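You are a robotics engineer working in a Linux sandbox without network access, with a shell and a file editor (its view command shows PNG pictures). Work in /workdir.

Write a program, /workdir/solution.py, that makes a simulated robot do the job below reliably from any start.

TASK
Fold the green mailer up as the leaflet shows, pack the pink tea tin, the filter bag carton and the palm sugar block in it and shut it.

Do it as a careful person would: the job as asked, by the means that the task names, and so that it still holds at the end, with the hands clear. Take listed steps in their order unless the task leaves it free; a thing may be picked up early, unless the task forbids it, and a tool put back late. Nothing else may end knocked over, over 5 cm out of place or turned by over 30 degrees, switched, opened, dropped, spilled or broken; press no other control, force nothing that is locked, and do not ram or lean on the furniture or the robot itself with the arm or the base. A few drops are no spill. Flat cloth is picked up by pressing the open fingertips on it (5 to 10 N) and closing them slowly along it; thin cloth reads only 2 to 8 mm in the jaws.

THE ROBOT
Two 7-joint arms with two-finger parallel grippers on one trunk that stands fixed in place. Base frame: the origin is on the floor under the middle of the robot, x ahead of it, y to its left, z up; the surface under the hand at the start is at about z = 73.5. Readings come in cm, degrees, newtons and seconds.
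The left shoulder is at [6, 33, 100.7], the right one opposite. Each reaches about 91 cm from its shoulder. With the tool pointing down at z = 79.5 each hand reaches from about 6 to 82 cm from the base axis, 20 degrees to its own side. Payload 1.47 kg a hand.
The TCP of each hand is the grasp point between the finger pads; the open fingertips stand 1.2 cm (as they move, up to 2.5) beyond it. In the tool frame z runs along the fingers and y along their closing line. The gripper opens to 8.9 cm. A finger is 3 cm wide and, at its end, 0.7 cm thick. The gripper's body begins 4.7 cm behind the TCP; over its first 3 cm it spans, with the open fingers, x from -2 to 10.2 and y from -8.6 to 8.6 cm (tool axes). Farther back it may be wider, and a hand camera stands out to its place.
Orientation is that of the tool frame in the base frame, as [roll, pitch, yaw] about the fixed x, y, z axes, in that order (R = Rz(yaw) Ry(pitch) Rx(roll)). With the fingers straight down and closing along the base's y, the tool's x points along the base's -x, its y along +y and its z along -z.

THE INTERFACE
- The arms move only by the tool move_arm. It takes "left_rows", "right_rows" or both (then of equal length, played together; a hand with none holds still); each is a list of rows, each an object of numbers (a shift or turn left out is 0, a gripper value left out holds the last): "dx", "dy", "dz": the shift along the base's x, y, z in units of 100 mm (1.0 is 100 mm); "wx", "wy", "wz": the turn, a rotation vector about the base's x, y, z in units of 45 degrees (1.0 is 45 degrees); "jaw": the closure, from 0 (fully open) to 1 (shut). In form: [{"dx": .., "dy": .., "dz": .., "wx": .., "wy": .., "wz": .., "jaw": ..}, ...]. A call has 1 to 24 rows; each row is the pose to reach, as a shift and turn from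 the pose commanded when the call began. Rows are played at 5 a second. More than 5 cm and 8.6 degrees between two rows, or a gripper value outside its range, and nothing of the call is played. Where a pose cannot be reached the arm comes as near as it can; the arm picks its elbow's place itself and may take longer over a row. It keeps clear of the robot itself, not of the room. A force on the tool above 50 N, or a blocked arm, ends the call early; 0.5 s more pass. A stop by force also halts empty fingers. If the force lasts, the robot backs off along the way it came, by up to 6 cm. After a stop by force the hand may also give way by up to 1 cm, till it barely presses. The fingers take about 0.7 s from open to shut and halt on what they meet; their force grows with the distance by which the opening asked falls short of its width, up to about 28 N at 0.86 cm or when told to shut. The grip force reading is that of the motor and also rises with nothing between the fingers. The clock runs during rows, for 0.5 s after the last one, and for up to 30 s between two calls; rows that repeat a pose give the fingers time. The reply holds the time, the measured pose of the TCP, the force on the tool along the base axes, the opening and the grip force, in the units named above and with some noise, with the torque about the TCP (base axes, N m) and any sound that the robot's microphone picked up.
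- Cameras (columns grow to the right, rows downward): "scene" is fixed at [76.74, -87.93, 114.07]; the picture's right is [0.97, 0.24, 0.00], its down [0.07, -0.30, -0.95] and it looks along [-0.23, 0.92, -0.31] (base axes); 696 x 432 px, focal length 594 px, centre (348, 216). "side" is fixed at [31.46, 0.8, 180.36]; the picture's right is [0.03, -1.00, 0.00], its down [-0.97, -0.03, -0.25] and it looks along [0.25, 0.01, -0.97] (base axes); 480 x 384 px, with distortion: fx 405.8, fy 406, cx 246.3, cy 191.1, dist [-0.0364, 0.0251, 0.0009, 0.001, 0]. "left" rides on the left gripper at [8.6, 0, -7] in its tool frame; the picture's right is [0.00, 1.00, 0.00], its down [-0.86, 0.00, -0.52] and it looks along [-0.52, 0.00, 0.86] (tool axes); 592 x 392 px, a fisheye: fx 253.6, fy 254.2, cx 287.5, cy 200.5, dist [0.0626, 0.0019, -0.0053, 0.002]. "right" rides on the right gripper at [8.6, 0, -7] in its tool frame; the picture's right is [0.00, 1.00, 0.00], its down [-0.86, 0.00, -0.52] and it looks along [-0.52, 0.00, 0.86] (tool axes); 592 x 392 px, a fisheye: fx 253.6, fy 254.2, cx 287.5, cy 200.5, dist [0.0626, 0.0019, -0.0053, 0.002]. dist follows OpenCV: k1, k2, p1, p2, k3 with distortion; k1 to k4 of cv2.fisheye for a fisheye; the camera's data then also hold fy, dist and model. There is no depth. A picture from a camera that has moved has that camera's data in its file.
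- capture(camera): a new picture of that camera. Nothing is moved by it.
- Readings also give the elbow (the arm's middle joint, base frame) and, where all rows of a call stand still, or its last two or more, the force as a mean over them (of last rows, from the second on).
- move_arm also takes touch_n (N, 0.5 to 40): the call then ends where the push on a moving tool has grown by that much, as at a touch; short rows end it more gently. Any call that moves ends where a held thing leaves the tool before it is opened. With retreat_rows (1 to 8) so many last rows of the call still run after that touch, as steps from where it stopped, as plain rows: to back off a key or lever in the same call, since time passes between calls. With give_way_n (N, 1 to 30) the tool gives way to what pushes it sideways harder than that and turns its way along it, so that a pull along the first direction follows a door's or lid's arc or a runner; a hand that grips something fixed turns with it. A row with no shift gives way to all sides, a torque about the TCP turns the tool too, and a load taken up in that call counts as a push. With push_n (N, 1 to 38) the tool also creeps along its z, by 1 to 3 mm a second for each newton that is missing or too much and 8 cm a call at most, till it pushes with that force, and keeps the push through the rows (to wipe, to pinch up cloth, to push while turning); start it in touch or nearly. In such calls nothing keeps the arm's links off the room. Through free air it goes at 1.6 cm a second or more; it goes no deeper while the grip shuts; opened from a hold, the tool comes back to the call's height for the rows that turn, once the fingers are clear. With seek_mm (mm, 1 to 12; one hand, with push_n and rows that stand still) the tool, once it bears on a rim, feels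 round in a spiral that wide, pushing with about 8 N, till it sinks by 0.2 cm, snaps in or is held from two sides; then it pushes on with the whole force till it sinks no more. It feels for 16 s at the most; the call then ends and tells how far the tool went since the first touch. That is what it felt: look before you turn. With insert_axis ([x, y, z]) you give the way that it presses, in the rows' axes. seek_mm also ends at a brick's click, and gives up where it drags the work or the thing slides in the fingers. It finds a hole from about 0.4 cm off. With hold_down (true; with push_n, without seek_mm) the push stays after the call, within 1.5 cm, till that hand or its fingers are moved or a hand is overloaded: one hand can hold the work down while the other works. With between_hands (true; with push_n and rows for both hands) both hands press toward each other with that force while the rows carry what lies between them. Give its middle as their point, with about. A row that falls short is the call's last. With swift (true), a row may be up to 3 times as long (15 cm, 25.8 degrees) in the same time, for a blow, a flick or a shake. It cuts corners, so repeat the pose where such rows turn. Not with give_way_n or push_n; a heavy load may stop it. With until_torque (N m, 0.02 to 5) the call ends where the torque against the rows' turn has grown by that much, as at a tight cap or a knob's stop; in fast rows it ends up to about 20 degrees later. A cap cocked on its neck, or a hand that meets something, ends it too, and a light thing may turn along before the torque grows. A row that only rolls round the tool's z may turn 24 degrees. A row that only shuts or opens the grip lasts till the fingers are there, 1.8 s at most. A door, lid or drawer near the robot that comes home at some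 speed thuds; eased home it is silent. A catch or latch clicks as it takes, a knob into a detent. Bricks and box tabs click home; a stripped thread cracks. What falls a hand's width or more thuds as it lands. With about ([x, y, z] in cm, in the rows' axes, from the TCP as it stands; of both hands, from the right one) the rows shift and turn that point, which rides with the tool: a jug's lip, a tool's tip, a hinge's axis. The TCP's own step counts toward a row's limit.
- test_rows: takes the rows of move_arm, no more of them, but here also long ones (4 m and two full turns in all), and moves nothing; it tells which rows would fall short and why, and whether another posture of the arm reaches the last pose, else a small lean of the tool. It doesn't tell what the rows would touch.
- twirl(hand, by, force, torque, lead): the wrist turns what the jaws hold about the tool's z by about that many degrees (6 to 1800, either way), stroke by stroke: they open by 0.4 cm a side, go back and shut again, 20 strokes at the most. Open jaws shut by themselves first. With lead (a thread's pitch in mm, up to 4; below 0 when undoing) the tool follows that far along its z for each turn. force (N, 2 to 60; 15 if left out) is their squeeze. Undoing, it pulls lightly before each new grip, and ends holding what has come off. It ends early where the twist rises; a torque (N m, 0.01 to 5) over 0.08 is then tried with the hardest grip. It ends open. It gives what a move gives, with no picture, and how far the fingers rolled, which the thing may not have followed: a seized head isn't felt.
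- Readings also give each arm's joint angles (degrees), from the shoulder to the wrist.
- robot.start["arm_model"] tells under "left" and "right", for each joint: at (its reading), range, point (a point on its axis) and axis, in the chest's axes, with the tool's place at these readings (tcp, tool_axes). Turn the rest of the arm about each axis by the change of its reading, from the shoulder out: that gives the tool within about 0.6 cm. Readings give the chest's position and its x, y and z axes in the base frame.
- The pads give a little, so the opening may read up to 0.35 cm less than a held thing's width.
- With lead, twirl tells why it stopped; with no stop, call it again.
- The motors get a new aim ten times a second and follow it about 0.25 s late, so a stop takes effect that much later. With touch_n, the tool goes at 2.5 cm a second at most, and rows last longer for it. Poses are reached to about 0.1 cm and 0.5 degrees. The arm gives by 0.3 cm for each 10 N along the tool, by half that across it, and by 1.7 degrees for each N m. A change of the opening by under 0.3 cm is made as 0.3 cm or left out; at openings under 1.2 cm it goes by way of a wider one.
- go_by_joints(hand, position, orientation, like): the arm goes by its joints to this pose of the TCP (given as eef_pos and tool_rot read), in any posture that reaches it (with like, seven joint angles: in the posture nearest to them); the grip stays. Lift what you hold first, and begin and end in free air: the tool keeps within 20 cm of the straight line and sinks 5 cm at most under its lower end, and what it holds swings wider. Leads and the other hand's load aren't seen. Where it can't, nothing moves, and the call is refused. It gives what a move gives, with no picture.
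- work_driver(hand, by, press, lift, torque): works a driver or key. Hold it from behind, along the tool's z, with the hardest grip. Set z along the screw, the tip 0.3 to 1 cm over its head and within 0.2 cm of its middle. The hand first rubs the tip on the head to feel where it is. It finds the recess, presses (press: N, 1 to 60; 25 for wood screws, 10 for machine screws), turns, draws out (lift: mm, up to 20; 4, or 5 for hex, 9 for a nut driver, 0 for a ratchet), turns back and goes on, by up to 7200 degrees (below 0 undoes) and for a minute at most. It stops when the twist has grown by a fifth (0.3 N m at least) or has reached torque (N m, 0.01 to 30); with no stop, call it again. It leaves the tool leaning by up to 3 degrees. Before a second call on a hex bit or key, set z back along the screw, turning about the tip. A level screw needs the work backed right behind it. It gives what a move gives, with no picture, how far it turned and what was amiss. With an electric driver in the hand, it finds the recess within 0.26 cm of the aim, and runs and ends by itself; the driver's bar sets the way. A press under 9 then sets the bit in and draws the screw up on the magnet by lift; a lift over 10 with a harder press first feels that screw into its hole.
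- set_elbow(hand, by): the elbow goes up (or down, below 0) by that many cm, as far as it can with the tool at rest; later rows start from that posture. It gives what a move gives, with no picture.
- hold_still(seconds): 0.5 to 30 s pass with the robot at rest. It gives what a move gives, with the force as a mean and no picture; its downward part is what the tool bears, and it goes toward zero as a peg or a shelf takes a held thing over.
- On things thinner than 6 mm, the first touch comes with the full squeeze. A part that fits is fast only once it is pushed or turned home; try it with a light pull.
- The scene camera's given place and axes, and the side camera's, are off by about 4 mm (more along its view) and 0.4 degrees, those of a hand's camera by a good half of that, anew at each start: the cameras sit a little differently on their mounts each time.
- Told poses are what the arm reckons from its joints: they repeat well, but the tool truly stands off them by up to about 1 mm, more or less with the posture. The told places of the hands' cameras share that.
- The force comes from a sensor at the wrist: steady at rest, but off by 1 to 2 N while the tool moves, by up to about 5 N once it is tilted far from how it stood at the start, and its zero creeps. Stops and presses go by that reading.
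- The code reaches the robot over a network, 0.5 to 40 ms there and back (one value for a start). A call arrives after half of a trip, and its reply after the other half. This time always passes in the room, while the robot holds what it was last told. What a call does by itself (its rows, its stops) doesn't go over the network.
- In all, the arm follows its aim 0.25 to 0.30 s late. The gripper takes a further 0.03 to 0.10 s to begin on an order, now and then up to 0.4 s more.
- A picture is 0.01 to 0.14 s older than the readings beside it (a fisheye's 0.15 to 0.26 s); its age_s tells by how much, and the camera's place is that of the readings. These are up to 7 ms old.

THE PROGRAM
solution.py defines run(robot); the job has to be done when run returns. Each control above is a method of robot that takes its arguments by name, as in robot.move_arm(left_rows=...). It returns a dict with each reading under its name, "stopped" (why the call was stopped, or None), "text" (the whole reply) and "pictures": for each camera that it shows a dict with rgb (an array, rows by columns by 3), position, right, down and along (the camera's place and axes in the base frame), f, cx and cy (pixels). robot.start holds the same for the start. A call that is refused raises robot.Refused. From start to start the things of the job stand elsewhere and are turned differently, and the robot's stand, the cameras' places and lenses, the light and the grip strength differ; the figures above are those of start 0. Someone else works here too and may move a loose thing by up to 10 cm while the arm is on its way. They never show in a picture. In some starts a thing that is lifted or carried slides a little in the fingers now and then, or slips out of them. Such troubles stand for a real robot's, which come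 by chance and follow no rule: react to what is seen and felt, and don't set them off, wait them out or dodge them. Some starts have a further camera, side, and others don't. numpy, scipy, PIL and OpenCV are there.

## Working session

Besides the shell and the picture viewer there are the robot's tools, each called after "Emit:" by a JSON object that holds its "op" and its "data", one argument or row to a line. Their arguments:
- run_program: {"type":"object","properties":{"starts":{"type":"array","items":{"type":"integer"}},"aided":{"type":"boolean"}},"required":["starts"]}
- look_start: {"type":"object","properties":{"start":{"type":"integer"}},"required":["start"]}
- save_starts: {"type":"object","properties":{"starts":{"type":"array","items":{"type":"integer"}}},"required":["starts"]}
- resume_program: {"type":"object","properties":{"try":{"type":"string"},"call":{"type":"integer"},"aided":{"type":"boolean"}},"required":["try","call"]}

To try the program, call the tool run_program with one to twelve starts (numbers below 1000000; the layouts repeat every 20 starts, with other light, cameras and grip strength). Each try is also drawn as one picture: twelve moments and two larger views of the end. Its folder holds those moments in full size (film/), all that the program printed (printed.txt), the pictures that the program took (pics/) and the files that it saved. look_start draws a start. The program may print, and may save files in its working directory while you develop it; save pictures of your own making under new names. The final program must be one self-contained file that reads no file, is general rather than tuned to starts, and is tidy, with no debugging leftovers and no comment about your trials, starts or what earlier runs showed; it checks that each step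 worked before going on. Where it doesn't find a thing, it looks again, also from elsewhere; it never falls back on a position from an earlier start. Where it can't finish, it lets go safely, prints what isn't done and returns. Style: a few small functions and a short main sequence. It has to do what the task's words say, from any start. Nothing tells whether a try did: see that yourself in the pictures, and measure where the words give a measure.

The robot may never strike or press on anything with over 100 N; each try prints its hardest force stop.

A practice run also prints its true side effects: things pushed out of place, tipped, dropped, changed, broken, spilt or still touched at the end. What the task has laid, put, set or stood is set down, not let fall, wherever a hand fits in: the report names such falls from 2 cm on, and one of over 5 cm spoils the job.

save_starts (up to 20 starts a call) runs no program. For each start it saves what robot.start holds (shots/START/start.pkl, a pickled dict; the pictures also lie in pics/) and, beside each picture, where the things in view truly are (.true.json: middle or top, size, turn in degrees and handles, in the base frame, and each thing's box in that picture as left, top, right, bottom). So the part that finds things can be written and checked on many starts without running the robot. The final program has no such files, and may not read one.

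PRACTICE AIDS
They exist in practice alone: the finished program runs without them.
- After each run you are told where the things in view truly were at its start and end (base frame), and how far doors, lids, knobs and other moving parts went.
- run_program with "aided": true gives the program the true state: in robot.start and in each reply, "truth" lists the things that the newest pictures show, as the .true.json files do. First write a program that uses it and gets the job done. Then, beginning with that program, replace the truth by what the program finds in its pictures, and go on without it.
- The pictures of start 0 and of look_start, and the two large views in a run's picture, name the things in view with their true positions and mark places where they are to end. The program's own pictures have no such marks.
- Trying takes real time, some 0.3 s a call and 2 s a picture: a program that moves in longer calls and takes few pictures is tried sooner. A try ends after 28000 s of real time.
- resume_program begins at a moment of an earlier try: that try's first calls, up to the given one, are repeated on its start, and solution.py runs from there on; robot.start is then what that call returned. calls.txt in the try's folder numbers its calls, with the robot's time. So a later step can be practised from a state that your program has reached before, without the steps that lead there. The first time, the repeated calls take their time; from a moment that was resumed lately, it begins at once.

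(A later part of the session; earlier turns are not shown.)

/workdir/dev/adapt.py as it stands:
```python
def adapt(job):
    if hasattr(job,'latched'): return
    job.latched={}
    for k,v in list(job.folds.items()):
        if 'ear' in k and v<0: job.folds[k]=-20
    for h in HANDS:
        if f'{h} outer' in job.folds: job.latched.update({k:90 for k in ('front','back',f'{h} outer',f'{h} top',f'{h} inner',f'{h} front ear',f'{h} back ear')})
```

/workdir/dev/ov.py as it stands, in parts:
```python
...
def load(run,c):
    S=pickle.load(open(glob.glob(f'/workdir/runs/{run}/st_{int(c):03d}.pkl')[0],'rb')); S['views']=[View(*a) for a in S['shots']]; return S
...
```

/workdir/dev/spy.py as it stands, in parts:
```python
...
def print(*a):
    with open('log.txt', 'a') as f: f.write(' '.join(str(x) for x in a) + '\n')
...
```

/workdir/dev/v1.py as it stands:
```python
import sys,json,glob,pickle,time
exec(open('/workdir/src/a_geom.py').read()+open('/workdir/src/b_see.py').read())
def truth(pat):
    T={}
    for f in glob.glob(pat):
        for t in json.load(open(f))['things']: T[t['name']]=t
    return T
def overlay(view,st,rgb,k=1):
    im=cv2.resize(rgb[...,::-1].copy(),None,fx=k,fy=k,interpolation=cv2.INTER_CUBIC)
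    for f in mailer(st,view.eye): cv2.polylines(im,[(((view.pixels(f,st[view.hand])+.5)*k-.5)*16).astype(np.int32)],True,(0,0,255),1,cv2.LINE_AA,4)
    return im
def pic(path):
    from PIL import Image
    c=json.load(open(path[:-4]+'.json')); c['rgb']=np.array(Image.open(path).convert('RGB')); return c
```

```bash
cd /workdir; cat src/f_pack.py src/g_lid.py src/h_main.py; cat dev/spy.py dev/f2.py dev/f3.py dev/mk2.sh dev/sub.py dev/lgn.sh
```

```text
# ---------------------------------------------------------------- packing

def seek(job, name):
    """Looks for a good from over the board, then from over the rest of the table, and at last from right above it."""
    good, home = GOODS[name], np.r_[job.room['middle'], 0, job.frame[3] + 0.9]
    for spot in (home, (home + job.frame) / 2, home + [-14, -8, 0, 0], home + [12, -8, 0, 0], job.frame):
        job.rise('right')
        job.enter('right', *to_frame(np.r_[spot[0], spot[1] + 3, 0, -90, 0, 0, 0], job.frame)[[0, 1, 3]])
        found = find_good(job.view('right'), job.mounts, good, np.r_[spot[:2], home[2:]], 24)
        if found is not None:
            return found
    raise Trouble(f'the {name} is not found')


def grasp_frame(job, good, found):
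    """The good's frame with u along the jaws, the way round that suits the wrist and keeps the camera off the lid."""
    def cost(frame):
        camera = to_frame(to_base(np.array([0, -10, 0, 0, 0, 0, 0]), frame), job.frame)
        roll = wrap(frame[2] - 90 - bearing(frame[:2] - job.shoulder['right']))
        return 500 * (abs(roll) > 150) + 300 * (np.linalg.norm(camera[:2] - [12, 6]) < 9) - roll
    return min((np.r_[found[:2], found[2] + 90 * good['across'] + turn, found[3]] for turn in (0, 180)), key=cost)


def pick(job, name):
    """Grips a good from above and lifts it a little; returns the grip as a pose in the good's frame."""
    good = GOODS[name]
    width = good['size'][good['across']]
    grip = np.array([0, -good['off'], 0.7, -90, 0, -good['lean'], min(width + 2.6, OPEN)])
    found = seek(job, name)
    frame = grasp_frame(job, good, found)
    job.enter('right', *job.within(frame, but(grip, v=6))[[0, 1, 3]], z=22)
    for pose in (but(grip, v=6, z=14, lean_v=0), but(grip, z=5)):
        job.go('right', *[job.within(frame, pose)] * 2)
        found = find_good(job.view('right'), job.mounts, good, frame, 4)
        if found is None:
            raise Trouble(f'the {name} has been moved')
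        frame = np.r_[found[:2], frame[2] + wrap(2 * (found[2] + 90 * good['across'] - frame[2])) / 2, found[3]]
    job.go('right', job.within(frame, but(grip, z=3)))
    if not job.go('right', job.within(frame, grip), step=1, touch_n=6) or abs(job.grip('right') - width) > 0.5:
        raise Trouble(f'the {name} is not gripped well')
    job.taken_from, grip = job.aims['right'], to_frame(job.aims['right'], frame)
    job.go('right', but(job.aim('right'), dz=1), but(job.aim('right'), z=5), step=2)
    return grip


def check_grip(job, name):
    good = GOODS[name]
    if abs(job.reply['right_opening'] - good['size'][good['across']]) > 0.6:
        raise Trouble(f'the {name} has slipped from the fingers')


def set_down(job, pose):
    """Lowers the held good by touch and lets go of it, unless it comes to rest too high."""
    if job.go('right', but(pose, dz=2), step=0.5, touch_n=6):
        job.go('right', but(pose, dz=-1.2), step=0.3, touch_n=3)
    if job.at('right')[2] > pose[2] + 1.2:
        raise Trouble('something is in the way')
    free = but(job.at('right'), dz=0.1, dgap=0.8)
    job.go('right', free, free)
    job.taken_from = None
    job.go('right', but(free, dz=5))


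def put_back(job):
    pose, job.taken_from = to_frame(job.taken_from, job.frame), None
    if job.reply['right_opening'] > 3:
        job.go('right', but(job.aim('right'), z=max(job.aim('right')[2], 9.5)), but(pose, z=9.5))
        set_down(job, pose)


def put(job, name, grip):
    """Carries the good over the side wall and sets it down in its place."""
    good = GOODS[name]
    down = but(grip, du=good['slot'][0], dv=good['slot'][1], dz=CARD)
    for path in ([but(job.aim('right'), u=28, v=-3), but(down, u=28, v=-3, z=5), but(down, u=20, v=-3, z=9.5)],
                 [but(down, v=-1, z=9.5), but(down, v=min(down[1], 0.3), z=8)]):
        job.go('right', *path, step=3)
        check_grip(job, name)
        job.locate(*HANDS)
    job.go('right', but(down, z=6.5), step=1)
    set_down(job, down)
    job.go('right', but(job.aim('right'), z=10, v=min(down[1], 0)))


def nudge(job, good):
    """Pushes a good on toward the left wall, where the open jaws could not have set it."""
    start = np.array([good['slot'][0] + good['size'][1] / 2 + 1.4, good['slot'][1], 1.45, -90, 0, 0, 0])
    end = but(start, u=good['home'][0] + good['size'][1] / 2 + 0.65)
    job.go('right', but(start, z=9), start, step=3)
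    job.go('right', end, end, but(end, du=0.3, dz=0.8), step=0.5)
    job.go('right', but(start, z=10))


def pack(job, name):
    good, place = GOODS[name], side_place(job)
    slide(job, np.r_[place[0], min(place[1], 67 - place[0]), place[2:]])
    stand_by(job, (-20, -8, 180), (26, -4, 0))
    put(job, name, pick(job, name))
    if good['home'] != good['slot']:
        nudge(job, good)
    job.go('right', *[[good['home'][0] + 2, 0, 22, -90, 0, -10, OPEN]] * 2)
    job.locate(*HANDS)
    found = find_good(job.views[1], job.mounts, good, job.frame + [0, 0, 0, CARD], 8)
    if found is None or np.abs(turned(found[:2] - job.frame[:2], -job.frame[2]) - good['home']).max() > 1:
        raise Trouble(f'the {name} is not in its place')


# ---------------------------------------------------------------- shutting

LID_CREASE, TUCK_CREASE, LID_LENGTH = np.array([6.0, 6.45]), np.array([6.0, 17.92]), 11.47


def tipped(pose, angle, about):
    """The pose swung forward about the line along u through the point (v, z)."""
    return swung(pose, [angle, 0, 0], np.r_[0, about])


def crease_tuck(job):
    """Grips the tuck flap and bends it forward, while the lid leans back to keep the hand upright."""
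    take_sides(job, 'right', (14, 3, 0))
    shut_jaws, open_jaws = (np.array([3, 6.15, 20.1, 0, 35, 0, gap]) for gap in (0, 5))

    def bent(pose, lid, tuck):
        return tipped(tipped(pose, tuck, TUCK_CREASE), lid, LID_CREASE)
    job.go('right', but(open_jaws, du=8 * sin(35), dz=8 * cos(35)), open_jaws, shut_jaws, shut_jaws)
    job.go('right', *[bent(shut_jaws, *angles) for angles in np.linspace((0, 0), (-35, 110), 21)[1:]])
    job.wait(4)
    job.go('right', *[bent(shut_jaws, *angles) for angles in np.linspace((-35, 110), (-8, 66), 7)])
    job.go('right', *[bent(pose, -8, 66) for pose in (open_jaws, open_jaws, but(open_jaws, du=9, dz=3))], [20, 3, 24, 10, 30, -10, 0])
    job.folds.update(tuck=61, lid=-7)
    let_go(job, 'left')


def fold_wing(job, hand):
    """Sweeps a wing of the lid round, well past square."""
    take_sides(job, hand, (22, 8, 20))

    def at(angle, back=0):
        heading = np.interp(angle, [0, 70, 155], [25, -20, -62])
        pose = [*([8.2, 6] + turned([4, 0.95 + back], -angle)), 12.3, heading, *turned([55, 0], heading), 0]
        return tipped(pose, job.folds['lid'], LID_CREASE)
    job.go(hand, *[sided(hand, pose) for pose in (but(at(0, 2.5), du=6, dz=3), at(0, 2.5), *map(at, range(0, 151, 10)), at(156), at(161))])
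    job.wait(5)
    job.go(hand, *[sided(hand, pose) for pose in (*map(at, (140, 125, 110, 95, 80)), but(at(80), du=5, dz=2))])
    job.folds[f'{hand} wing'] = 88
    let_go(job, other(hand))


def over_corner(lid, gap=8.8, lean=0, tuck=None):
    """Open jaws astride the corner of lid and tuck: one finger behind the lid, the other on the tuck if its angle is given."""
    rear = LID_CREASE + turned([0.15, LID_LENGTH - 3], lid)
    if tuck:
        chord = rear - LID_CREASE - turned([0, LID_LENGTH], lid) - turned([0.15, 3], lid + tuck)
        gap, lean = np.linalg.norm(chord), bearing(chord)
    tip = rear - turned([gap / 2, 0], lean)
    return tipped([4.5, tip[0], tip[1] + 1.55 * sin(15), 180, -15, 0, gap], lean, tip)


def shut(job):
    """Lowers the lid, curls the tuck in behind the front wall and presses the lid home."""
    stand_by(job, (-12, 2, 180), (16, -3, 0))
    job.go('right', [13, -1, 13, 0, 25, 0, OPEN])
    job.confirm(*HANDS)
    job.hold('right', [10.35, 0, 6.2, 0, 25, 0, OPEN], 26)
    job.confirm('left')
    job.go('left', but(over_corner(-14, lean=-10), dz=9), over_corner(-14, lean=-10))
    job.go('left', *[over_corner(lid, lean=np.interp(lid, [0, 45], [-10, 0])) for lid in range(-5, 56, 5)])
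    job.go('left', *[over_corner(55, tuck=tuck) for tuck in (65, 75, 85, 95, 104, 112)])
    job.go('left', *[over_corner(lid, tuck=112) for lid in (58, 61, 64, 68)], over_corner(68, 6, 15), over_corner(72, 7))
    job.go('left', *[over_corner(lid, 7) for lid in (75, 78, 81, 84, 86, 88, 90, 91, 92)])
    job.wait(5)
    job.go('left', but(job.aim('left'), dz=1), but(job.aim('left'), dz=8), step=1)
    job.unhold('right')
    job.folds.update(lid=91, tuck=88)
    stand_by(job, (-14, -3, 180), (14, -3, 0), unsure=['lid'])
    if job.seen['lid'] < 85:
        raise Trouble('the lid is not shut')


# ---------------------------------------------------------------- the job

def back_off(job):
    """Returns a held good to where it was taken from, lets go of the mailer and lifts both hands clear."""
    job.sync(*HANDS)
    if job.taken_from is not None:
        put_back(job)
    job.move({hand: [but(job.at(hand), gap=max(job.gap[hand], 3.5))] * 2 for hand in HANDS})
    job.rise(*HANDS)


def attempt(job, step, *details):
    """Does a step; after trouble it backs off, looks for the mailer anew and tries again."""
    for count in range(5):
        try:
            if count:
                overview(job, (0, -8, 8)[(count - 1) % 3])
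            step(job, *details)
            return True
        except Trouble as trouble:
            print(f'{step.__name__}: {trouble}')
        with contextlib.suppress(Trouble):
            back_off(job)
    return False


def run(robot):
    job = Job(robot)
    steps = [('find the mailer', survey), ('line the blank up', calibrate), ('raise the front wall', raise_front), ('raise the back wall', raise_back),
             *[(f'close the {hand} side', close_side, hand) for hand in HANDS], *[(f'pack the {name}', pack, name) for name in GOODS],
             ('crease the tuck', crease_tuck), *[(f'fold the {hand} wing', fold_wing, hand) for hand in HANDS[::-1]], ('shut the lid', shut)]
    for done, (_, *step) in enumerate(steps):
        if not attempt(job, *step):
            print('Not done:', ', '.join(step[0] for step in steps[done:]))
            return
    print('The mailer is folded, packed and shut.')


# ---- development overlay
import builtins, traceback, pickle
def print(*a):
    with open('log.txt', 'a') as f: f.write(' '.join(str(x) for x in a) + '\n')
TRUE = {}; FRESH = set(); COUNT = [0]
NAMES = {'front': 'front wall', 'back': 'back wall', 'lid': 'lid', 'tuck': 'tuck flap'}
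for _h in HANDS:
    for _a, _b in (('front ear', 'front ear'), ('back ear', 'back ear'), ('wing', 'lid wing'), ('outer', 'outer wall'), ('top', 'wall top'), ('inner', 'inner wall')): NAMES[f'{_h} {_a}'] = f'{_h} {_b}'
def _ab(k): return k if ' ' not in k else ''.join(w[0] for w in k.split()).upper()
_vinit = View.__init__
def _vi(s, *a): _vinit(s, *a); s.args = a
View.__init__ = _vi
_call = Arms.call
def call(s, name, **kw):
    r = _call(s, name, **kw); COUNT[0] += 1
    for t in r.get('truth') or []:
        TRUE[t['name'].replace('green mailer ', '')] = t; FRESH.add(t['name'].replace('green mailer ', ''))
    for l in r['text'].split('\n'):
        if not l.startswith(('left_', 'right_', 'time', 'chest', 'taken', 'stops so far')) and 'joints allow' not in l and 'as much as was asked' not in l and 'touch' not in l and 'out of reach' not in l and 'passed its limit' not in l and ('left the tool' not in l or s.taken_from is not None):
            print('   !', COUNT[0], name, l[:170])
    return r
Arms.call = call
def _f(v, n=2): return ','.join(f'{x:.{n}f}' for x in v)
def versus(s):
    m = TRUE.get('green mailer'); o = ''
    if m and 'green mailer' in FRESH: o = f"err[{_f(turned(s.frame[:2] - m['centre'][:2], -s.frame[2]))} {wrap(s.frame[2] - m['yaw']):.1f}]" + (f" tilt{m['tilt']}" if m['tilt'] else '')
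    for k, n in NAMES.items():
        t = TRUE[n]['now'] if n in FRESH else None; e = s.seen.get(k, 0)
        if k in getattr(s, 'tell', ()) or (t is not None and abs(t - e) > 5): o += f" {_ab(k)}={e:.0f}/{t}"
    return o
_locate = Job.locate
def locate(s, *hands, **kw):
    FRESH.clear(); s.tell = kw.get('unsure', ()); who = traceback.extract_stack()[-2].name
    try: return _locate(s, *hands, **kw)
    finally:
        print(f"#{COUNT[0]} {s.reply['time']:.0f}s {who} [{_f(s.frame[:3], 1)}] q{s.share:.2f} {versus(s)}")
        save(s)
def save(s):
    pickle.dump({**{k: v for k, v in s.__dict__.items() if k not in ('robot', 'views') and not callable(v)}, 'shots': [v.args for v in s.views], 'reply': {k: v for k, v in s.reply.items() if k != 'pictures'}, 'truth': TRUE}, open(f'st_{COUNT[0]:03d}.pkl', 'wb'))
Job.locate = locate
def show(s, tag, hands=HANDS):
    print(f"#{COUNT[0]} {s.reply['time']:.0f}s {tag}", *[f"{h[0].upper()}[{_f(s.at(h)[:3])}] F[{_f(s.force(h), 1)}]" for h in hands])
_init = Trouble.__init__
def _tinit(s, *a):
    _init(s, *a); print('   TROUBLE', COUNT[0], a[0].replace('a move fell short: ', '').replace('approached as far as the arm can', '')[:95], '<', *[f'{f.name}:{f.lineno}' for f in traceback.extract_stack()[-5:-1][::-1] if f.name not in ('move', 'go', 'locate', 'attempt', 'run')])
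Trouble.__init__ = _tinit
_find_good = find_good
def find_good(view, state, good, around, reach):
    f = _find_good(view, state, good, around, reach); q = _f(find_good.last); n = [k for k in GOODS if GOODS[k] is good][0]; t = TRUE.get(n)
    print(f'#{COUNT[0]} good', n[:6], q, 'none' if f is None else _f(np.r_[f[:2] - t['centre'][:2], wrap(2 * (f[2] - t['yaw'])) / 2, f[3] - t['foot_top_z'][0]], 1) if t else 'seen', t and (t['centre'], t['tilt']))
    return f
def resumed(robot, run, call, count=None):
    import glob
    S = pickle.load(open(glob.glob(f'/workdir/runs/{run}/st_{call:03d}.pkl')[0], 'rb')); TRUE.update(S.pop('truth')); S.pop('shots', 0); COUNT[0] = count or call
    robot.start = {**S.get('reply', {}), 'chest position': [0, 0, 100.7], **robot.start}
    job = Job(robot); job.__dict__.update(S); job.share = 0
    return job
def folds(job, tag, *names):
    FRESH.clear()
    for c in ('scene', 'left'): job.call('capture', camera=c)
    print('  ', tag, *[f"{_ab(k)}={TRUE[NAMES[k]]['now']}" for k in names if NAMES[k] in FRESH])
def guarded(job, work):
    try: work()
    except Trouble:
        for c in ('scene', 'left', 'right'): job.robot.capture(camera=c)
        show(job, 'stop')
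    except Exception: print(traceback.format_exc()[-600:])
_attempt = attempt
def attempt(job, step, *d):
    job.share = getattr(job, 'share', 0)
    try: r = _attempt(job, step, *d)
    except Exception: print('CRASH', traceback.format_exc()[-900:]); return False
    if step is survey: print('room', {k: np.round(v, 1).tolist() for k, v in job.room.items()})
    if step is calibrate: print('cal', round(job.share, 2), versus(job))
    if step is fold_wing and d[0] == 'left': folds(job, 'wings', 'tuck', 'lid', 'left wing', 'right wing')
    if step is shut or not r: folds(job, 'END', *NAMES)
    job.views = job.views if COUNT[0] else []
    save(job); print(f"step {step.__name__} {' '.join(d)} {r} #{COUNT[0]}")
    return r
_back_off = back_off
def back_off(job):
    for c in ('scene', 'left', 'right'): job.call('capture', camera=c)
    show(job, 'stop'); _back_off(job)
def run(robot):
    job = resumed(robot, '061_start3', 189); name = 'palm sugar block'; good = GOODS[name]
    def work():
        down = np.array([-3, 0.3, 1.0, -90, 0, 0, job.gap['right']])
        job.go('right', but(down, z=6), but(down, dz=2), step=2)
        job.go('right', but(down, dz=-0.7), step=0.3, touch_n=3)
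        free = but(job.at('right'), dz=0.1, dgap=0.8)
        job.go('right', free, free, but(free, z=6), but(free, z=10, v=min(free[1], 0)))
        nudge(job, good)
        for n in list(GOODS)[1:]: pack(job, n)
        crease_tuck(job); folds(job, 'tuck', 'tuck', 'lid'); fold_wing(job, 'right'); fold_wing(job, 'left'); folds(job, 'wings', 'tuck', 'lid', 'left wing', 'right wing'); shut(job)
    guarded(job, work)
#!/bin/bash
cd /workdir; cat src/[a-z]_*.py "$@" > solution.py; python3 -m py_compile solution.py; date +%T
def sub(f,a,b):
    f='/workdir/'+f; s=open(f).read(); assert s.count(a)==1,(f,a,s.count(a)); open(f,'w').write(s.replace(a,b))
def between(f,a,b,new):
    f='/workdir/'+f; s=open(f).read(); i=s.index(a); j=s.index(b,i+1) if b else len(s); open(f,'w').write(s[:i]+new+s[j:])
A,B,C,D,E,F,G,H=['src/'+n+'.py' for n in 'a_geom b_see c_arms d_cage e_walls f_pack g_lid h_main'.split()]
#!/bin/bash
cd /workdir; date +%T; for d in $(ls -d runs/* | sort -V | tail -${1:-1}); do echo "== $d"; cat $d/log.txt 2>/dev/null | grep -E "${2:-.}" | cut -c1-${3:-200}; done
```

```bash
cd /workdir; ls runs | tail -12; ls dev; cat dev/v5.py; dev/lgn.sh 6 "TROUBLE|CRASH|END|wings|False|step" 170
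```

```text
059_start17
060_start17
061_start10
061_start3
062_start3
063_start3
064_start20
064_start26
064_start31
064_start32
064_start35
064_start39
adapt.py
base.py
cam.py
e1.py
e10.py
e11.py
e12.py
e13.py
e14.py
e15.py
e16.py
e17.py
e18.py
e19.py
e2.py
e20.py
e3.py
e4.py
e5.py
e6.py
e7.py
e8.py
e9.py
f1.py
f2.py
f3.py
geo.py
grect.py
kin.py
lay.py
layouts.json
lg.sh
lgn.sh
lib.py
lib2.py
mk.sh
mk2.sh
mock.py
mont.py
ov.py
ov2.py
p1.py
rect.py
s1.py
s2.py
s3.py
spy.py
steps.py
steps_ok1.py
sub.py
v1.py
v2.py
v3.py
v4.py
v5.py
"""offline test of Job.locate on saved states: python3 dev/v5.py 'glob' [big]"""
import sys,re,os
exec(open('/workdir/dev/v1.py').read()+open('/workdir/src/c_arms.py').read())
from multiprocessing import Pool
def cases(pat):
    out=[]
    for d in sorted(glob.glob('/workdir/runs/'+pat)):
        for l in open(d+'/log.txt'):
            m=re.match(r'#(\d+) \d+s (\w+) \[.*q([\d.]+) err\[(.*?),(.*?) (.*?)\]',l)
            if m and int(m[1])<LAST.get(d.split('/')[-1],999): out.append((d,int(m[1]),m[2],*map(float,m.groups()[2:])))
    return out
LAST={'064_start20':150,'064_start35':155,'064_start32':180,'064_start39':357}
def prepare(d,c):
    S=pickle.load(open(f'{d}/st_{c:03d}.pkl','rb')); job=Job.__new__(Job); job.__dict__.update(S)
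    V={a[0]:View(*a) for a in S['shots']}; job.view=lambda h:V[h]; m=S['truth']['green mailer']
    if 'adapt' in globals(): adapt(job)
    return job,list(V),np.r_[m['centre'][:2],m['yaw'],73.5]
def one(a):
    (d,c,who,*old),big=a; job,hands,T=prepare(d,c); rng=np.random.default_rng(c)
    held=who in ('steady','close_side')
    job.frame=T+rng.normal(0,1,4)*([0.3,0.3,1,0])
    if big and not held: job.frame=T+np.r_[turned([rng.uniform(3,10),0],rng.uniform(0,360)),rng.uniform(-20,20),0]
    t0=time.time(); ok=True
    try: job.locate(*hands,**({'held':True} if held and 'held' in Job.locate.__code__.co_varnames else {}))
    except Trouble: ok=False
    return (d[-11:],c,who,ok,job.share,*turned(job.frame[:2]-T[:2],-T[2]),wrap(job.frame[2]-T[2]),time.time()-t0,*old)
if os.path.exists('/workdir/dev/adapt.py'): exec(open('/workdir/dev/adapt.py').read())
if __name__=='__main__':
    C=cases(sys.argv[1]); big=len(sys.argv)>2; cv2.setNumThreads(1)
    R=Pool(2).map(one,[(c,big) for c in C])
    for who in sorted({r[2] for r in R}):
        A=np.array([r[3:] for r in R if r[2]==who],float)
        print(f'{who:11} n{len(A):3} lost{(A[:,0]==0).sum():.0f} minq {A[:,1].min():.2f} rms',np.sqrt((A[:,2:5]**2).mean(0)).round(2),'max',np.abs(A[:,2:5]).max(0).round(2),'| was rms',np.sqrt((A[:,7:10]**2).mean(0)).round(2),f't{A[:,5].mean():.1f}')
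    for r in sorted(R,key=lambda r:-(np.hypot(r[5],r[6])+abs(r[7])/5+9*(not r[3])))[:8]: print(*r[:4],*[f'{x:.2f}' for x in r[4:8]])
18:34:07
== runs/064_start20
step survey  True #5
step calibrate  True #58
step raise_front  True #84
step raise_back  True #114
   TROUBLE 160 the tabs of the left wall did not click home ['attempt', 'attempt', 'close_side', 'roll_side']
   TROUBLE 176 the mailer is not seen ['grip_front', 'confirm', 'locate', 'locate']
   TROUBLE 192 the mailer is not seen ['grip_front', 'confirm', 'locate', 'locate']
step close_side left True #235
step close_side right True #268
   TROUBLE 302 the palm sugar block is not in its place ['run', 'attempt', 'attempt', 'pack']
   TROUBLE 339 a move fell short: out of reach, approached as far as the arm can: row 3 (row 3: the arm is stretched; short by 1.7 cm and 0.0 degrees) ['pack', 'pick', 'g
   TROUBLE 377 a move fell short: out of reach, approached as far as the arm can: row 3 (row 3: the arm is stretched; short by 0.9 cm and 0.0 degrees) ['pack', 'pick', 'g
   TROUBLE 386 the mailer is not seen ['attempt', 'overview', 'locate', 'locate']
   TROUBLE 402 the mailer has been moved ['pack', 'slide', 'grip_front', 'confirm']
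   END front=90.0 lid=18.7 tuck=1.0 LFE=89.5 LW=0.6 LO=89.6 LT=92.9 LI=86.5 RFE=89.5 RW=-1.0 RT=92.5
step pack palm sugar block False #409
== runs/064_start26
step survey  True #5
step calibrate  True #32
step raise_front  True #61
step raise_back  True #93
step close_side left True #140
step close_side right True #173
step pack palm sugar block True #219
   TROUBLE 230 a move fell short: out of reach, approached as far as the arm can: row 3 (row 3: the arm is stretched; short by 0.8 cm and 1.0 degrees) ['pack', 'pick', 'g
   TROUBLE 235 a move fell short: out of reach, approached as far as the arm can: row 4 (row 4: the arm is stretched; short by 3.4 cm and 0.0 degrees) ['back_off', 'back_
   TROUBLE 236 a move fell short: out of reach, approached as far as the arm can: row 2 (row 2: the arm is stretched; short by 1.1 cm and 0.0 degrees) ['attempt', 'overvi
   TROUBLE 241 a move fell short: out of reach, approached as far as the arm can: row 2 (row 2: the arm is stretched; short by 2.8 cm and 0.0 degrees) ['back_off', 'back_
   TROUBLE 242 a move fell short: out of reach, approached as far as the arm can: row 2 (row 2: the arm is stretched; short by 2.3 cm and 0.0 degrees) ['attempt', 'overvi
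   TROUBLE 247 a move fell short: out of reach, approached as far as the arm can: row 2 (row 2: the arm is stretched; short by 2.1 cm and 0.0 degrees) ['back_off', 'back_
   TROUBLE 248 a move fell short: out of reach, approached as far as the arm can: row 2 (row 2: the arm is stretched; short by 1.9 cm and 0.0 degrees) ['attempt', 'overvi
   TROUBLE 253 a move fell short: out of reach, approached as far as the arm can: row 2 (row 2: the arm is stretched; short by 3.3 cm and 0.0 degrees) ['back_off', 'back_
   TROUBLE 254 a move fell short: out of reach, approached as far as the arm can: row 2 (row 2: the arm is stretched; short by 3.1 cm and 0.0 degrees) ['attempt', 'overvi
   TROUBLE 259 a move fell short: out of reach, approached as far as the arm can: row 2 (row 2: the arm is stretched; short by 2.9 cm and 0.0 degrees) ['back_off', 'back_
   END lid=-1.0 tuck=0.8 LFE=89.5 LW=1.0 LT=93.7 RBE=89.5 RW=-1.4 RO=89.6 RT=88.3 RI=91.0
step pack pink tea tin False #261
== runs/064_start31
step survey  True #4
step calibrate  True #84
step raise_front  True #111
step raise_back  True #141
step close_side left True #188
step close_side right True #221
   TROUBLE 230 the mailer is not seen ['grip_front', 'confirm', 'locate', 'locate']
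step pack palm sugar block True #285
step pack pink tea tin True #316
step pack filter bag carton True #347
step crease_tuck  True #364
   TROUBLE 372 the mailer is not seen ['grip_front', 'confirm', 'locate', 'locate']
step fold_wing right True #396
   wings tuck=59.7 lid=-3.0 LW=90.3 RW=89.8
step fold_wing left True #414
   END lid=91.1 LFE=89.5 LBE=89.5 LW=90.2 LO=89.6 LT=92.4 LI=86.9 RBE=89.5 RW=89.7 RO=89.6 RT=91.7 RI=87.7
step shut  True #440
== runs/064_start32
step survey  True #5
step calibrate  True #85
step raise_front  True #113
step raise_back  True #142
   TROUBLE 187 a move fell short: stopped in row 8 (left hand): the force on the tool passed its limit at 58 N (the readings are from after the stop); the commanded pose 
   TROUBLE 203 the mailer is not seen ['grip_front', 'confirm', 'locate', 'locate']
   TROUBLE 219 the mailer is not seen ['grip_front', 'confirm', 'locate', 'locate']
   TROUBLE 235 the mailer is not seen ['grip_front', 'confirm', 'locate', 'locate']
   TROUBLE 254 the mailer is not seen ['take_sides', 'steady', 'locate', 'locate']
   END front=90.1 lid=0.3 tuck=0.8 LFE=89.5 LBE=89.5 LW=1.0 LO=89.6 LT=93.4 LI=85.9 RFE=-19.7 RW=0.0
step close_side left False #261
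== runs/064_start35
step survey  True #5
step calibrate  True #60
step raise_front  True #87
step raise_back  True #119
   TROUBLE 165 the tabs of the left wall did not click home ['attempt', 'attempt', 'close_side', 'roll_side']
   TROUBLE 196 the mailer is not seen ['attempt', 'close_side', 'locate', 'locate']
   TROUBLE 227 the mailer is not seen ['attempt', 'close_side', 'locate', 'locate']
   TROUBLE 258 the mailer is not seen ['attempt', 'close_side', 'locate', 'locate']
   TROUBLE 286 the mailer is not seen ['grip_front', 'confirm', 'locate', 'locate']
   END front=87.4 back=82.3 lid=0.4 tuck=0.7 LFE=88.8 LBE=94.5 LW=1.4 LT=8.2 LI=0.7 RFE=-16.2 RW=0.0
step close_side left False #293
== runs/064_start39
step survey  True #5
step calibrate  True #84
   TROUBLE 99 a move fell short: stopped in row 5 (left hand): the force on the tool passed its limit at 50 N (the readings are from after the stop); the commanded pose i
step raise_front  True #135
step raise_back  True #165
step close_side left True #212
step close_side right True #245
step pack palm sugar block True #292
step pack pink tea tin True #324
   TROUBLE 356 the filter bag carton is not in its place ['run', 'attempt', 'attempt', 'pack']
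   TROUBLE 382 the filter bag carton has been moved ['attempt', 'attempt', 'pack', 'pick']
   TROUBLE 405 the filter bag carton is not found ['attempt', 'pack', 'pick', 'seek']
   TROUBLE 427 the filter bag carton is not found ['attempt', 'pack', 'pick', 'seek']
   TROUBLE 449 the filter bag carton is not found ['attempt', 'pack', 'pick', 'seek']
   END front=90.9 back=89.3 lid=6.6 tuck=12.4 LW=0.5 LT=93.5 RFE=89.5 RW=-1.2 RO=89.6 RT=86.3 RI=93.0
step pack filter bag carton False #455
```

View /workdir/start0/pics/000_scene.png

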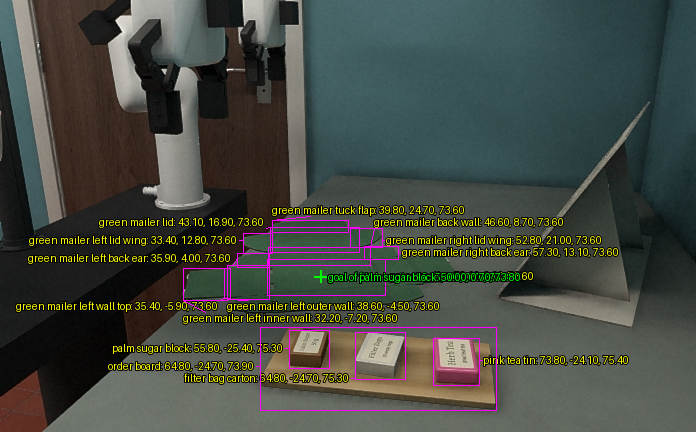

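```bash
cd /workdir; for s in 20 35 32; do echo == $s; grep -A22 "step raise_back" runs/064_start$s/log.txt | cut -c1-220; done
```

```text
== 20
step raise_back  True #114
#118 182s overview [52.2,8.5,1.3] q0.97 err[0.22,0.16 0.3] LFE=-16/-21.3 LBE=-15/-21.2
#122 188s confirm [52.3,8.2,1.0] q0.83 err[0.28,-0.15 0.0] RFE=-14/-21.3
#131 206s stand_by [48.1,15.3,-90.1] q0.96 err[-0.12,0.26 -0.1]
#134 208s confirm [48.8,15.3,-88.7] q0.72 err[-0.07,0.96 1.3] front=83/88.2 RFE=-14/-21.3 RBE=-13/-21.2
#137 210s steady [48.7,15.3,-89.1] q0.85 err[0.02,0.06 -0.1] RBE=-15/-21.2
#149 242s close_side [48.7,17.1,-87.5] q0.72 err[-1.82,0.18 1.5] RFE=-16/-21.3 RBE=-14/-20.3
   TROUBLE 160 the tabs of the left wall did not click home ['attempt', 'attempt', 'close_side', 'roll_side']
close_side: the tabs of the left wall did not click home
#163 278s stop L[-9.02,-2.93,9.98] F[-0.0,-0.9,-0.8] R[5.73,-6.09,3.27] F[0.4,0.4,0.0]
#169 288s overview [49.0,15.4,-89.3] q0.69 err[-0.14,0.32 -0.3] LFE=90/72.3 LBE=90/77.6 LO=92/0.4 LT=90/-0.1 LI=90/0.0
#173 292s stand_by [49.0,15.5,-89.3] q0.86 err[-0.23,0.27 -0.3] LFE=90/72.3 LBE=90/77.6 LT=90/-0.1 LI=90/0.0
   TROUBLE 176 the mailer is not seen ['grip_front', 'confirm', 'locate', 'locate']
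#176 294s confirm [49.0,15.5,-89.3] q0.58 err[-0.23,0.27 -0.3] LFE=90/72.3 LBE=90/77.6
close_side: the mailer is not seen
#179 294s stop L[-17.92,-3.93,28.01] F[-0.3,-0.4,-0.1] R[3.95,-6.88,9.20] F[0.4,0.4,0.2]
#185 300s overview [49.0,15.2,-89.5] q0.79 err[0.12,0.31 -0.5] LFE=90/72.3 LBE=90/77.6 LO=90/0.4 LT=90/-0.1 LI=90/0.0
#189 304s stand_by [49.1,15.4,-89.1] q0.83 err[-0.08,0.37 -0.1] LFE=90/72.3 LBE=90/77.6 LT=90/-0.1 LI=90/0.0
   TROUBLE 192 the mailer is not seen ['grip_front', 'confirm', 'locate', 'locate']
#192 307s confirm [49.1,15.4,-89.1] q0.59 err[-0.08,0.37 -0.1] LFE=90/72.3 LBE=90/77.6
close_side: the mailer is not seen
#195 307s stop L[-17.80,-3.93,28.02] F[-0.3,-0.3,-0.2] R[3.95,-7.04,8.98] F[0.5,0.2,-0.1]
#201 314s overview [49.4,15.5,-89.6] q0.66 err[-0.15,0.67 -0.6] LBE=90/77.6 LT=90/-0.1 LI=90/0.0 RBE=-15/-20.0
== 35
step raise_back  True #119
#123 199s overview [52.4,14.2,-1.0] q0.95 err[0.05,0.12 0.0]
#127 204s confirm [52.6,14.4,-0.8] q0.91 err[0.19,0.29 0.2]
#136 223s stand_by [47.9,25.1,-89.9] q0.95 err[-0.26,0.01 0.1]
#139 225s confirm [48.1,24.9,-89.3] q0.74 err[-0.07,0.23 0.7]
#142 227s steady [48.0,24.9,-89.5] q0.86 err[0.01,-0.12 -0.5]
#154 259s close_side [48.1,26.2,-87.7] q0.65 err[-1.33,0.08 1.3] RBE=-12/-17.0
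   TROUBLE 165 the tabs of the left wall did not click home ['attempt', 'attempt', 'close_side', 'roll_side']
close_side: the tabs of the left wall did not click home
#168 294s stop L[-9.03,-3.06,9.97] F[-0.3,0.2,-0.3] R[5.25,-6.11,3.19] F[0.2,-0.1,-0.2]
#174 302s overview [48.3,25.0,-89.6] q0.69 err[-0.09,0.18 -0.6] LFE=90/74.5 LBE=90/79.9 LO=92/0.0 LT=90/8.1
#178 306s stand_by [48.2,25.1,-89.6] q0.87 err[-0.17,0.14 -0.6] LFE=90/74.5 LBE=90/79.9 LT=90/8.1 LI=90/0.5
#181 309s confirm [48.6,25.0,-90.0] q0.68 err[-0.06,0.50 -1.0] LFE=90/74.5 LBE=90/79.9
#184 311s steady [48.5,24.8,-90.6] q0.70 err[0.13,0.04 -0.6] LFE=90/74.5 LBE=90/79.9
   TROUBLE 196 the mailer is not seen ['attempt', 'close_side', 'locate', 'locate']
#196 343s close_side [48.5,24.8,-90.6] q0.53 err[0.13,0.04 -0.6] LT=90/8.2 LI=90/0.6
close_side: the mailer is not seen
#199 343s stop L[-20.96,-0.06,12.09] F[-0.5,0.2,-0.1] R[3.84,-5.81,3.30] F[-0.0,0.1,-0.2]
#205 352s overview [48.8,24.1,-90.0] q0.82 err[0.80,0.17 0.0] LO=89/0.0
#209 357s stand_by [48.8,24.9,-90.0] q0.84 err[-0.03,0.21 0.0] LT=90/8.2 LI=90/0.6
#212 360s confirm [49.2,24.9,-90.7] q0.64 err[0.02,0.55 -0.7]
#215 362s steady [49.0,24.7,-91.5] q0.66 err[0.13,-0.03 -0.5]
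   TROUBLE 227 the mailer is not seen ['attempt', 'close_side', 'locate', 'locate']
== 32
step raise_back  True #142
#146 231s overview [52.0,11.2,4.3] q0.97 err[0.00,-0.07 0.3]
#150 235s confirm [52.1,11.6,4.6] q0.88 err[0.11,0.29 0.6]
#159 254s stand_by [48.0,20.3,-90.0] q0.97 err[-0.08,0.07 -0.0]
#162 257s confirm [48.5,20.0,-88.0] q0.75 err[0.18,0.64 2.0]
#165 259s steady [48.3,20.2,-88.6] q0.87 err[0.12,-0.20 -0.6]
#177 290s close_side [48.3,20.3,-88.2] q0.84 err[-0.03,-0.08 -0.2]
   ! 187 move_arm heard: click, click
   ! 187 move_arm stopped in row 8 (left hand): the force on the tool passed its limit at 58 N (the readings are from after the stop); the commanded pose is now the measured one
   TROUBLE 187 a move fell short: stopped in row 8 (left hand): the force on the tool passed its limit at 58 N (the readings are from after the stop); the commanded pose is now the measured one ['close_side', 'roll_side'
close_side: a move fell short: stopped in row 8 (left hand): the force on the tool passed its limit at 58 N (the readings are from after the stop); the commanded pose is now the measured one
#190 322s stop L[-8.34,0.85,7.20] F[-0.6,-4.0,9.4] R[4.28,-5.26,3.20] F[0.4,0.7,0.8]
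#196 334s overview [48.5,21.6,-91.1] q0.70 err[-0.06,0.06 -0.1] LO=0/89.6 LT=0/93.5 LI=0/85.9
#200 339s stand_by [48.7,21.4,-91.8] q0.76 err[0.05,0.31 -0.8] LO=0/89.6 LT=0/93.5 LI=0/85.9
   TROUBLE 203 the mailer is not seen ['grip_front', 'confirm', 'locate', 'locate']
#203 342s confirm [48.7,21.4,-91.8] q0.56 err[0.05,0.31 -0.8] LT=0/93.5 LI=0/85.9
close_side: the mailer is not seen
#206 342s stop L[-18.08,-4.45,28.01] F[-0.6,-0.4,0.2] R[3.96,-7.10,8.94] F[-0.4,0.2,0.0]
#212 348s overview [48.8,21.5,-91.6] q0.77 err[-0.05,0.38 -0.6] LO=0/89.6 LT=0/93.5 LI=0/85.9
#216 353s stand_by [48.7,21.5,-91.9] q0.75 err[0.03,0.31 -0.9] LO=0/89.6 LT=0/93.5 LI=0/85.9
   TROUBLE 219 the mailer is not seen ['grip_front', 'confirm', 'locate', 'locate']
#219 356s confirm [48.7,21.5,-91.9] q0.58 err[0.03,0.31 -0.9] LT=0/93.5 LI=0/85.9
close_side: the mailer is not seen
```

```bash
cd /workdir; export OMP_NUM_THREADS=1; cat dev/adapt.py; time python3 dev/v5.py '064*' big
```

```text
def adapt(job):
    if hasattr(job,'latched'): return
    job.latched={}
    for k,v in list(job.folds.items()):
        if 'ear' in k and v<0: job.folds[k]=-20
    for h in HANDS:
        if f'{h} outer' in job.folds: job.latched.update({k:90 for k in ('front','back',f'{h} outer',f'{h} top',f'{h} inner',f'{h} front ear',f'{h} back ear')})
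check_fold  n 24 lost10 minq 0.09 rms [3.43 3.65 7.83] max [ 8.18  8.91 18.88] | was rms [0.15 0.14 0.5 ] t0.4
close_side  n  9 lost0 minq 0.66 rms [0.11 0.1  0.54] max [0.27 0.2  0.9 ] | was rms [0.75 0.09 0.79] t0.2
confirm     n 66 lost9 minq 0.02 rms [1.83 1.94 5.09] max [ 9.62  8.23 19.54] | was rms [0.13 0.35 0.65] t0.4
overview    n 41 lost0 minq 0.73 rms [0.14 0.18 0.46] max [0.4  0.46 2.1 ] | was rms [0.13 0.1  0.35] t0.5
pack        n  7 lost3 minq 0.17 rms [3.86 2.16 4.5 ] max [7.72 5.27 8.85] | was rms [0.11 0.19 0.59] t0.3
put         n 14 lost6 minq 0.10 rms [3.57 4.62 8.18] max [ 9.6   9.44 16.57] | was rms [0.12 0.35 1.33] t0.3
stand_by    n 36 lost3 minq 0.21 rms [1.43 2.31 3.55] max [ 6.63  8.81 14.87] | was rms [0.12 0.39 0.58] t0.4
steady      n 12 lost0 minq 0.69 rms [0.08 0.12 0.51] max [0.19 0.27 0.93] | was rms [0.08 0.09 0.46] t0.2
064_start39 315 put False 0.16 9.60 -2.58 -16.57
064_start31 352 stand_by False 0.21 -6.63 -6.87 14.87
064_start39 165 check_fold False 0.12 7.04 5.62 -15.49
064_start31 401 stand_by False 0.24 4.77 -8.08 13.24
064_start31 338 put False 0.10 -7.78 4.61 14.49
064_start35 139 confirm False 0.17 -5.03 8.23 10.81
064_start26 93 check_fold False 0.39 7.25 2.42 18.88
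064_start26 207 put False 0.32 -1.11 -8.61 13.67
real	0m47.813s
user	1m25.218s
sys	0m1.532s
```

```bash
cd /workdir; ls runs/064_start32 | grep -v st_ | head; sed -n '183,188p' runs/064_start32/calls.txt | cut -c1-400; echo; sed -n '94,100p' runs/064_start39/calls.txt | cut -c1-300; grep -B6 -A4 "TROUBLE 99" runs/064_start39/log.txt | cut -c1-300; python3 - <<'E'
import json,numpy as np,glob
for s in range(20):
    T={}
    for f in glob.glob(f'/workdir/shots/{s}/**/*.true.json',recursive=True):
        d=json.load(open(f)); d=d if isinstance(d,list) else d.get('things',d)
        for t in d: T[t['name']]=t
    print(s,*[f"{n[:5]}({T[n]['centre'][0]:.0f},{T[n]['centre'][1]:.0f}) y{T[n]['yaw']:.0f} d{np.hypot(T[n]['centre'][0]-6,T[n]['centre'][1]+33):.0f}" for n in ('palm sugar block','pink tea tin','filter bag carton') if n in T])
E
```

```text
calls.txt
film
film.png
log.txt
pics
printed.txt
solution.py
183 304.8 s move_arm
184 312.9 s move_arm
185 316.7 s move_arm
186 320.0 s move_arm
187 322.2 s move_arm
188 322.2 s capture

94 138.7 s move_arm
95 140.4 s move_arm
96 141.6 s move_arm
97 144.0 s move_arm
98 145.6 s move_arm
99 146.9 s move_arm
100 146.9 s capture
#70 112s overview [51.4,22.8,3.2] q0.97 err[-0.07,-0.01 0.2]
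cal 0.99 err[0.00,0.12 0.3]
step calibrate  True #84
#89 132s stand_by [51.5,22.9,3.4] q0.98 err[0.05,0.14 0.4] front=-0/0.1
#93 136s confirm [51.6,22.9,3.4] q0.95 err[0.07,0.05 0.4]
   ! 99 move_arm stopped in row 5 (left hand): the force on the tool passed its limit at 50 N (the readings are from after the stop); the commanded pose is now the measured one
   TROUBLE 99 a move fell short: stopped in row 5 (left hand): the force on the tool passed its limit at 50 N (the readings are from after the stop); the commanded pose is now the measured one ['raise_front', 'lean_on_edge', 'go', 'move']
raise_front: a move fell short: stopped in row 5 (left hand): the force on the tool passed its limit at 50 N (the readings are from after the stop); the commanded pose is now the measured one
#102 147s stop L[-2.23,2.92,0.85] F[-0.8,1.0,2.2] R[-2.41,-13.60,0.04] F[-0.2,0.7,1.1]
#108 154s overview [51.6,23.2,3.6] q0.97 err[-0.04,0.21 -0.4]
#112 158s stand_by [51.7,23.2,3.7] q0.98 err[0.04,0.23 -0.3] front=-0/0.0
0 palm (56,-25) y97 d50 pink (74,-24) y98 d68 filte(65,-25) y89 d59
1 palm (47,-18) y60 d43 pink (62,-27) y61 d56 filte(54,-22) y52 d49
2 palm (49,-17) y67 d46 pink (65,-25) y68 d59 filte(57,-21) y59 d52
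3 palm (72,-30) y-99 d66 pink (54,-27) y-98 d48 filte(63,-29) y-107 d57
4 palm (53,-11) y-84 d52 pink (35,-12) y-83 d36 filte(44,-12) y-92 d43
5 palm (65,-35) y170 d59 pink (69,-18) y171 d65 filte(67,-26) y162 d61
6 palm (52,-16) y123 d49 pink (67,-8) y124 d66 filte(60,-12) y115 d57
7 palm (61,-16) y-81 d57 pink (43,-18) y-80 d40 filte(52,-17) y-89 d49
8 palm (49,-25) y88 d44 pink (67,-26) y89 d61 filte(58,-25) y80 d52
9 palm (65,-29) y-180 d60 pink (66,-11) y-179 d64 filte(66,-20) y172 d61
10 palm (55,-20) y162 d51 pink (62,-4) y163 d63 filte(58,-12) y154 d57
11 palm (57,-9) y2 d57 pink (57,-27) y3 d51 filte(57,-18) y-6 d53
12 palm (59,-31) y180 d53 pink (60,-13) y-179 d58 filte(60,-22) y172 d55
13 palm (49,-31) y124 d43 pink (65,-21) y125 d60 filte(57,-26) y116 d52
14 palm (70,-31) y-99 d65 pink (53,-27) y-98 d47 filte(62,-29) y-107 d56
15 palm (50,-11) y56 d50 pink (64,-22) y57 d60 filte(57,-16) y48 d54
16 palm (55,-11) y12 d53 pink (58,-29) y13 d52 filte(56,-20) y4 d52
17 palm (70,-28) y-102 d64 pink (53,-24) y-101 d48 filte(62,-26) y-110 d56
18 palm (47,-26) y140 d41 pink (59,-12) y141 d57 filte(53,-19) y132 d49
19 palm (67,-2) y-14 d69 pink (62,-20) y-13 d58 filte(65,-11) y-22 d63
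```

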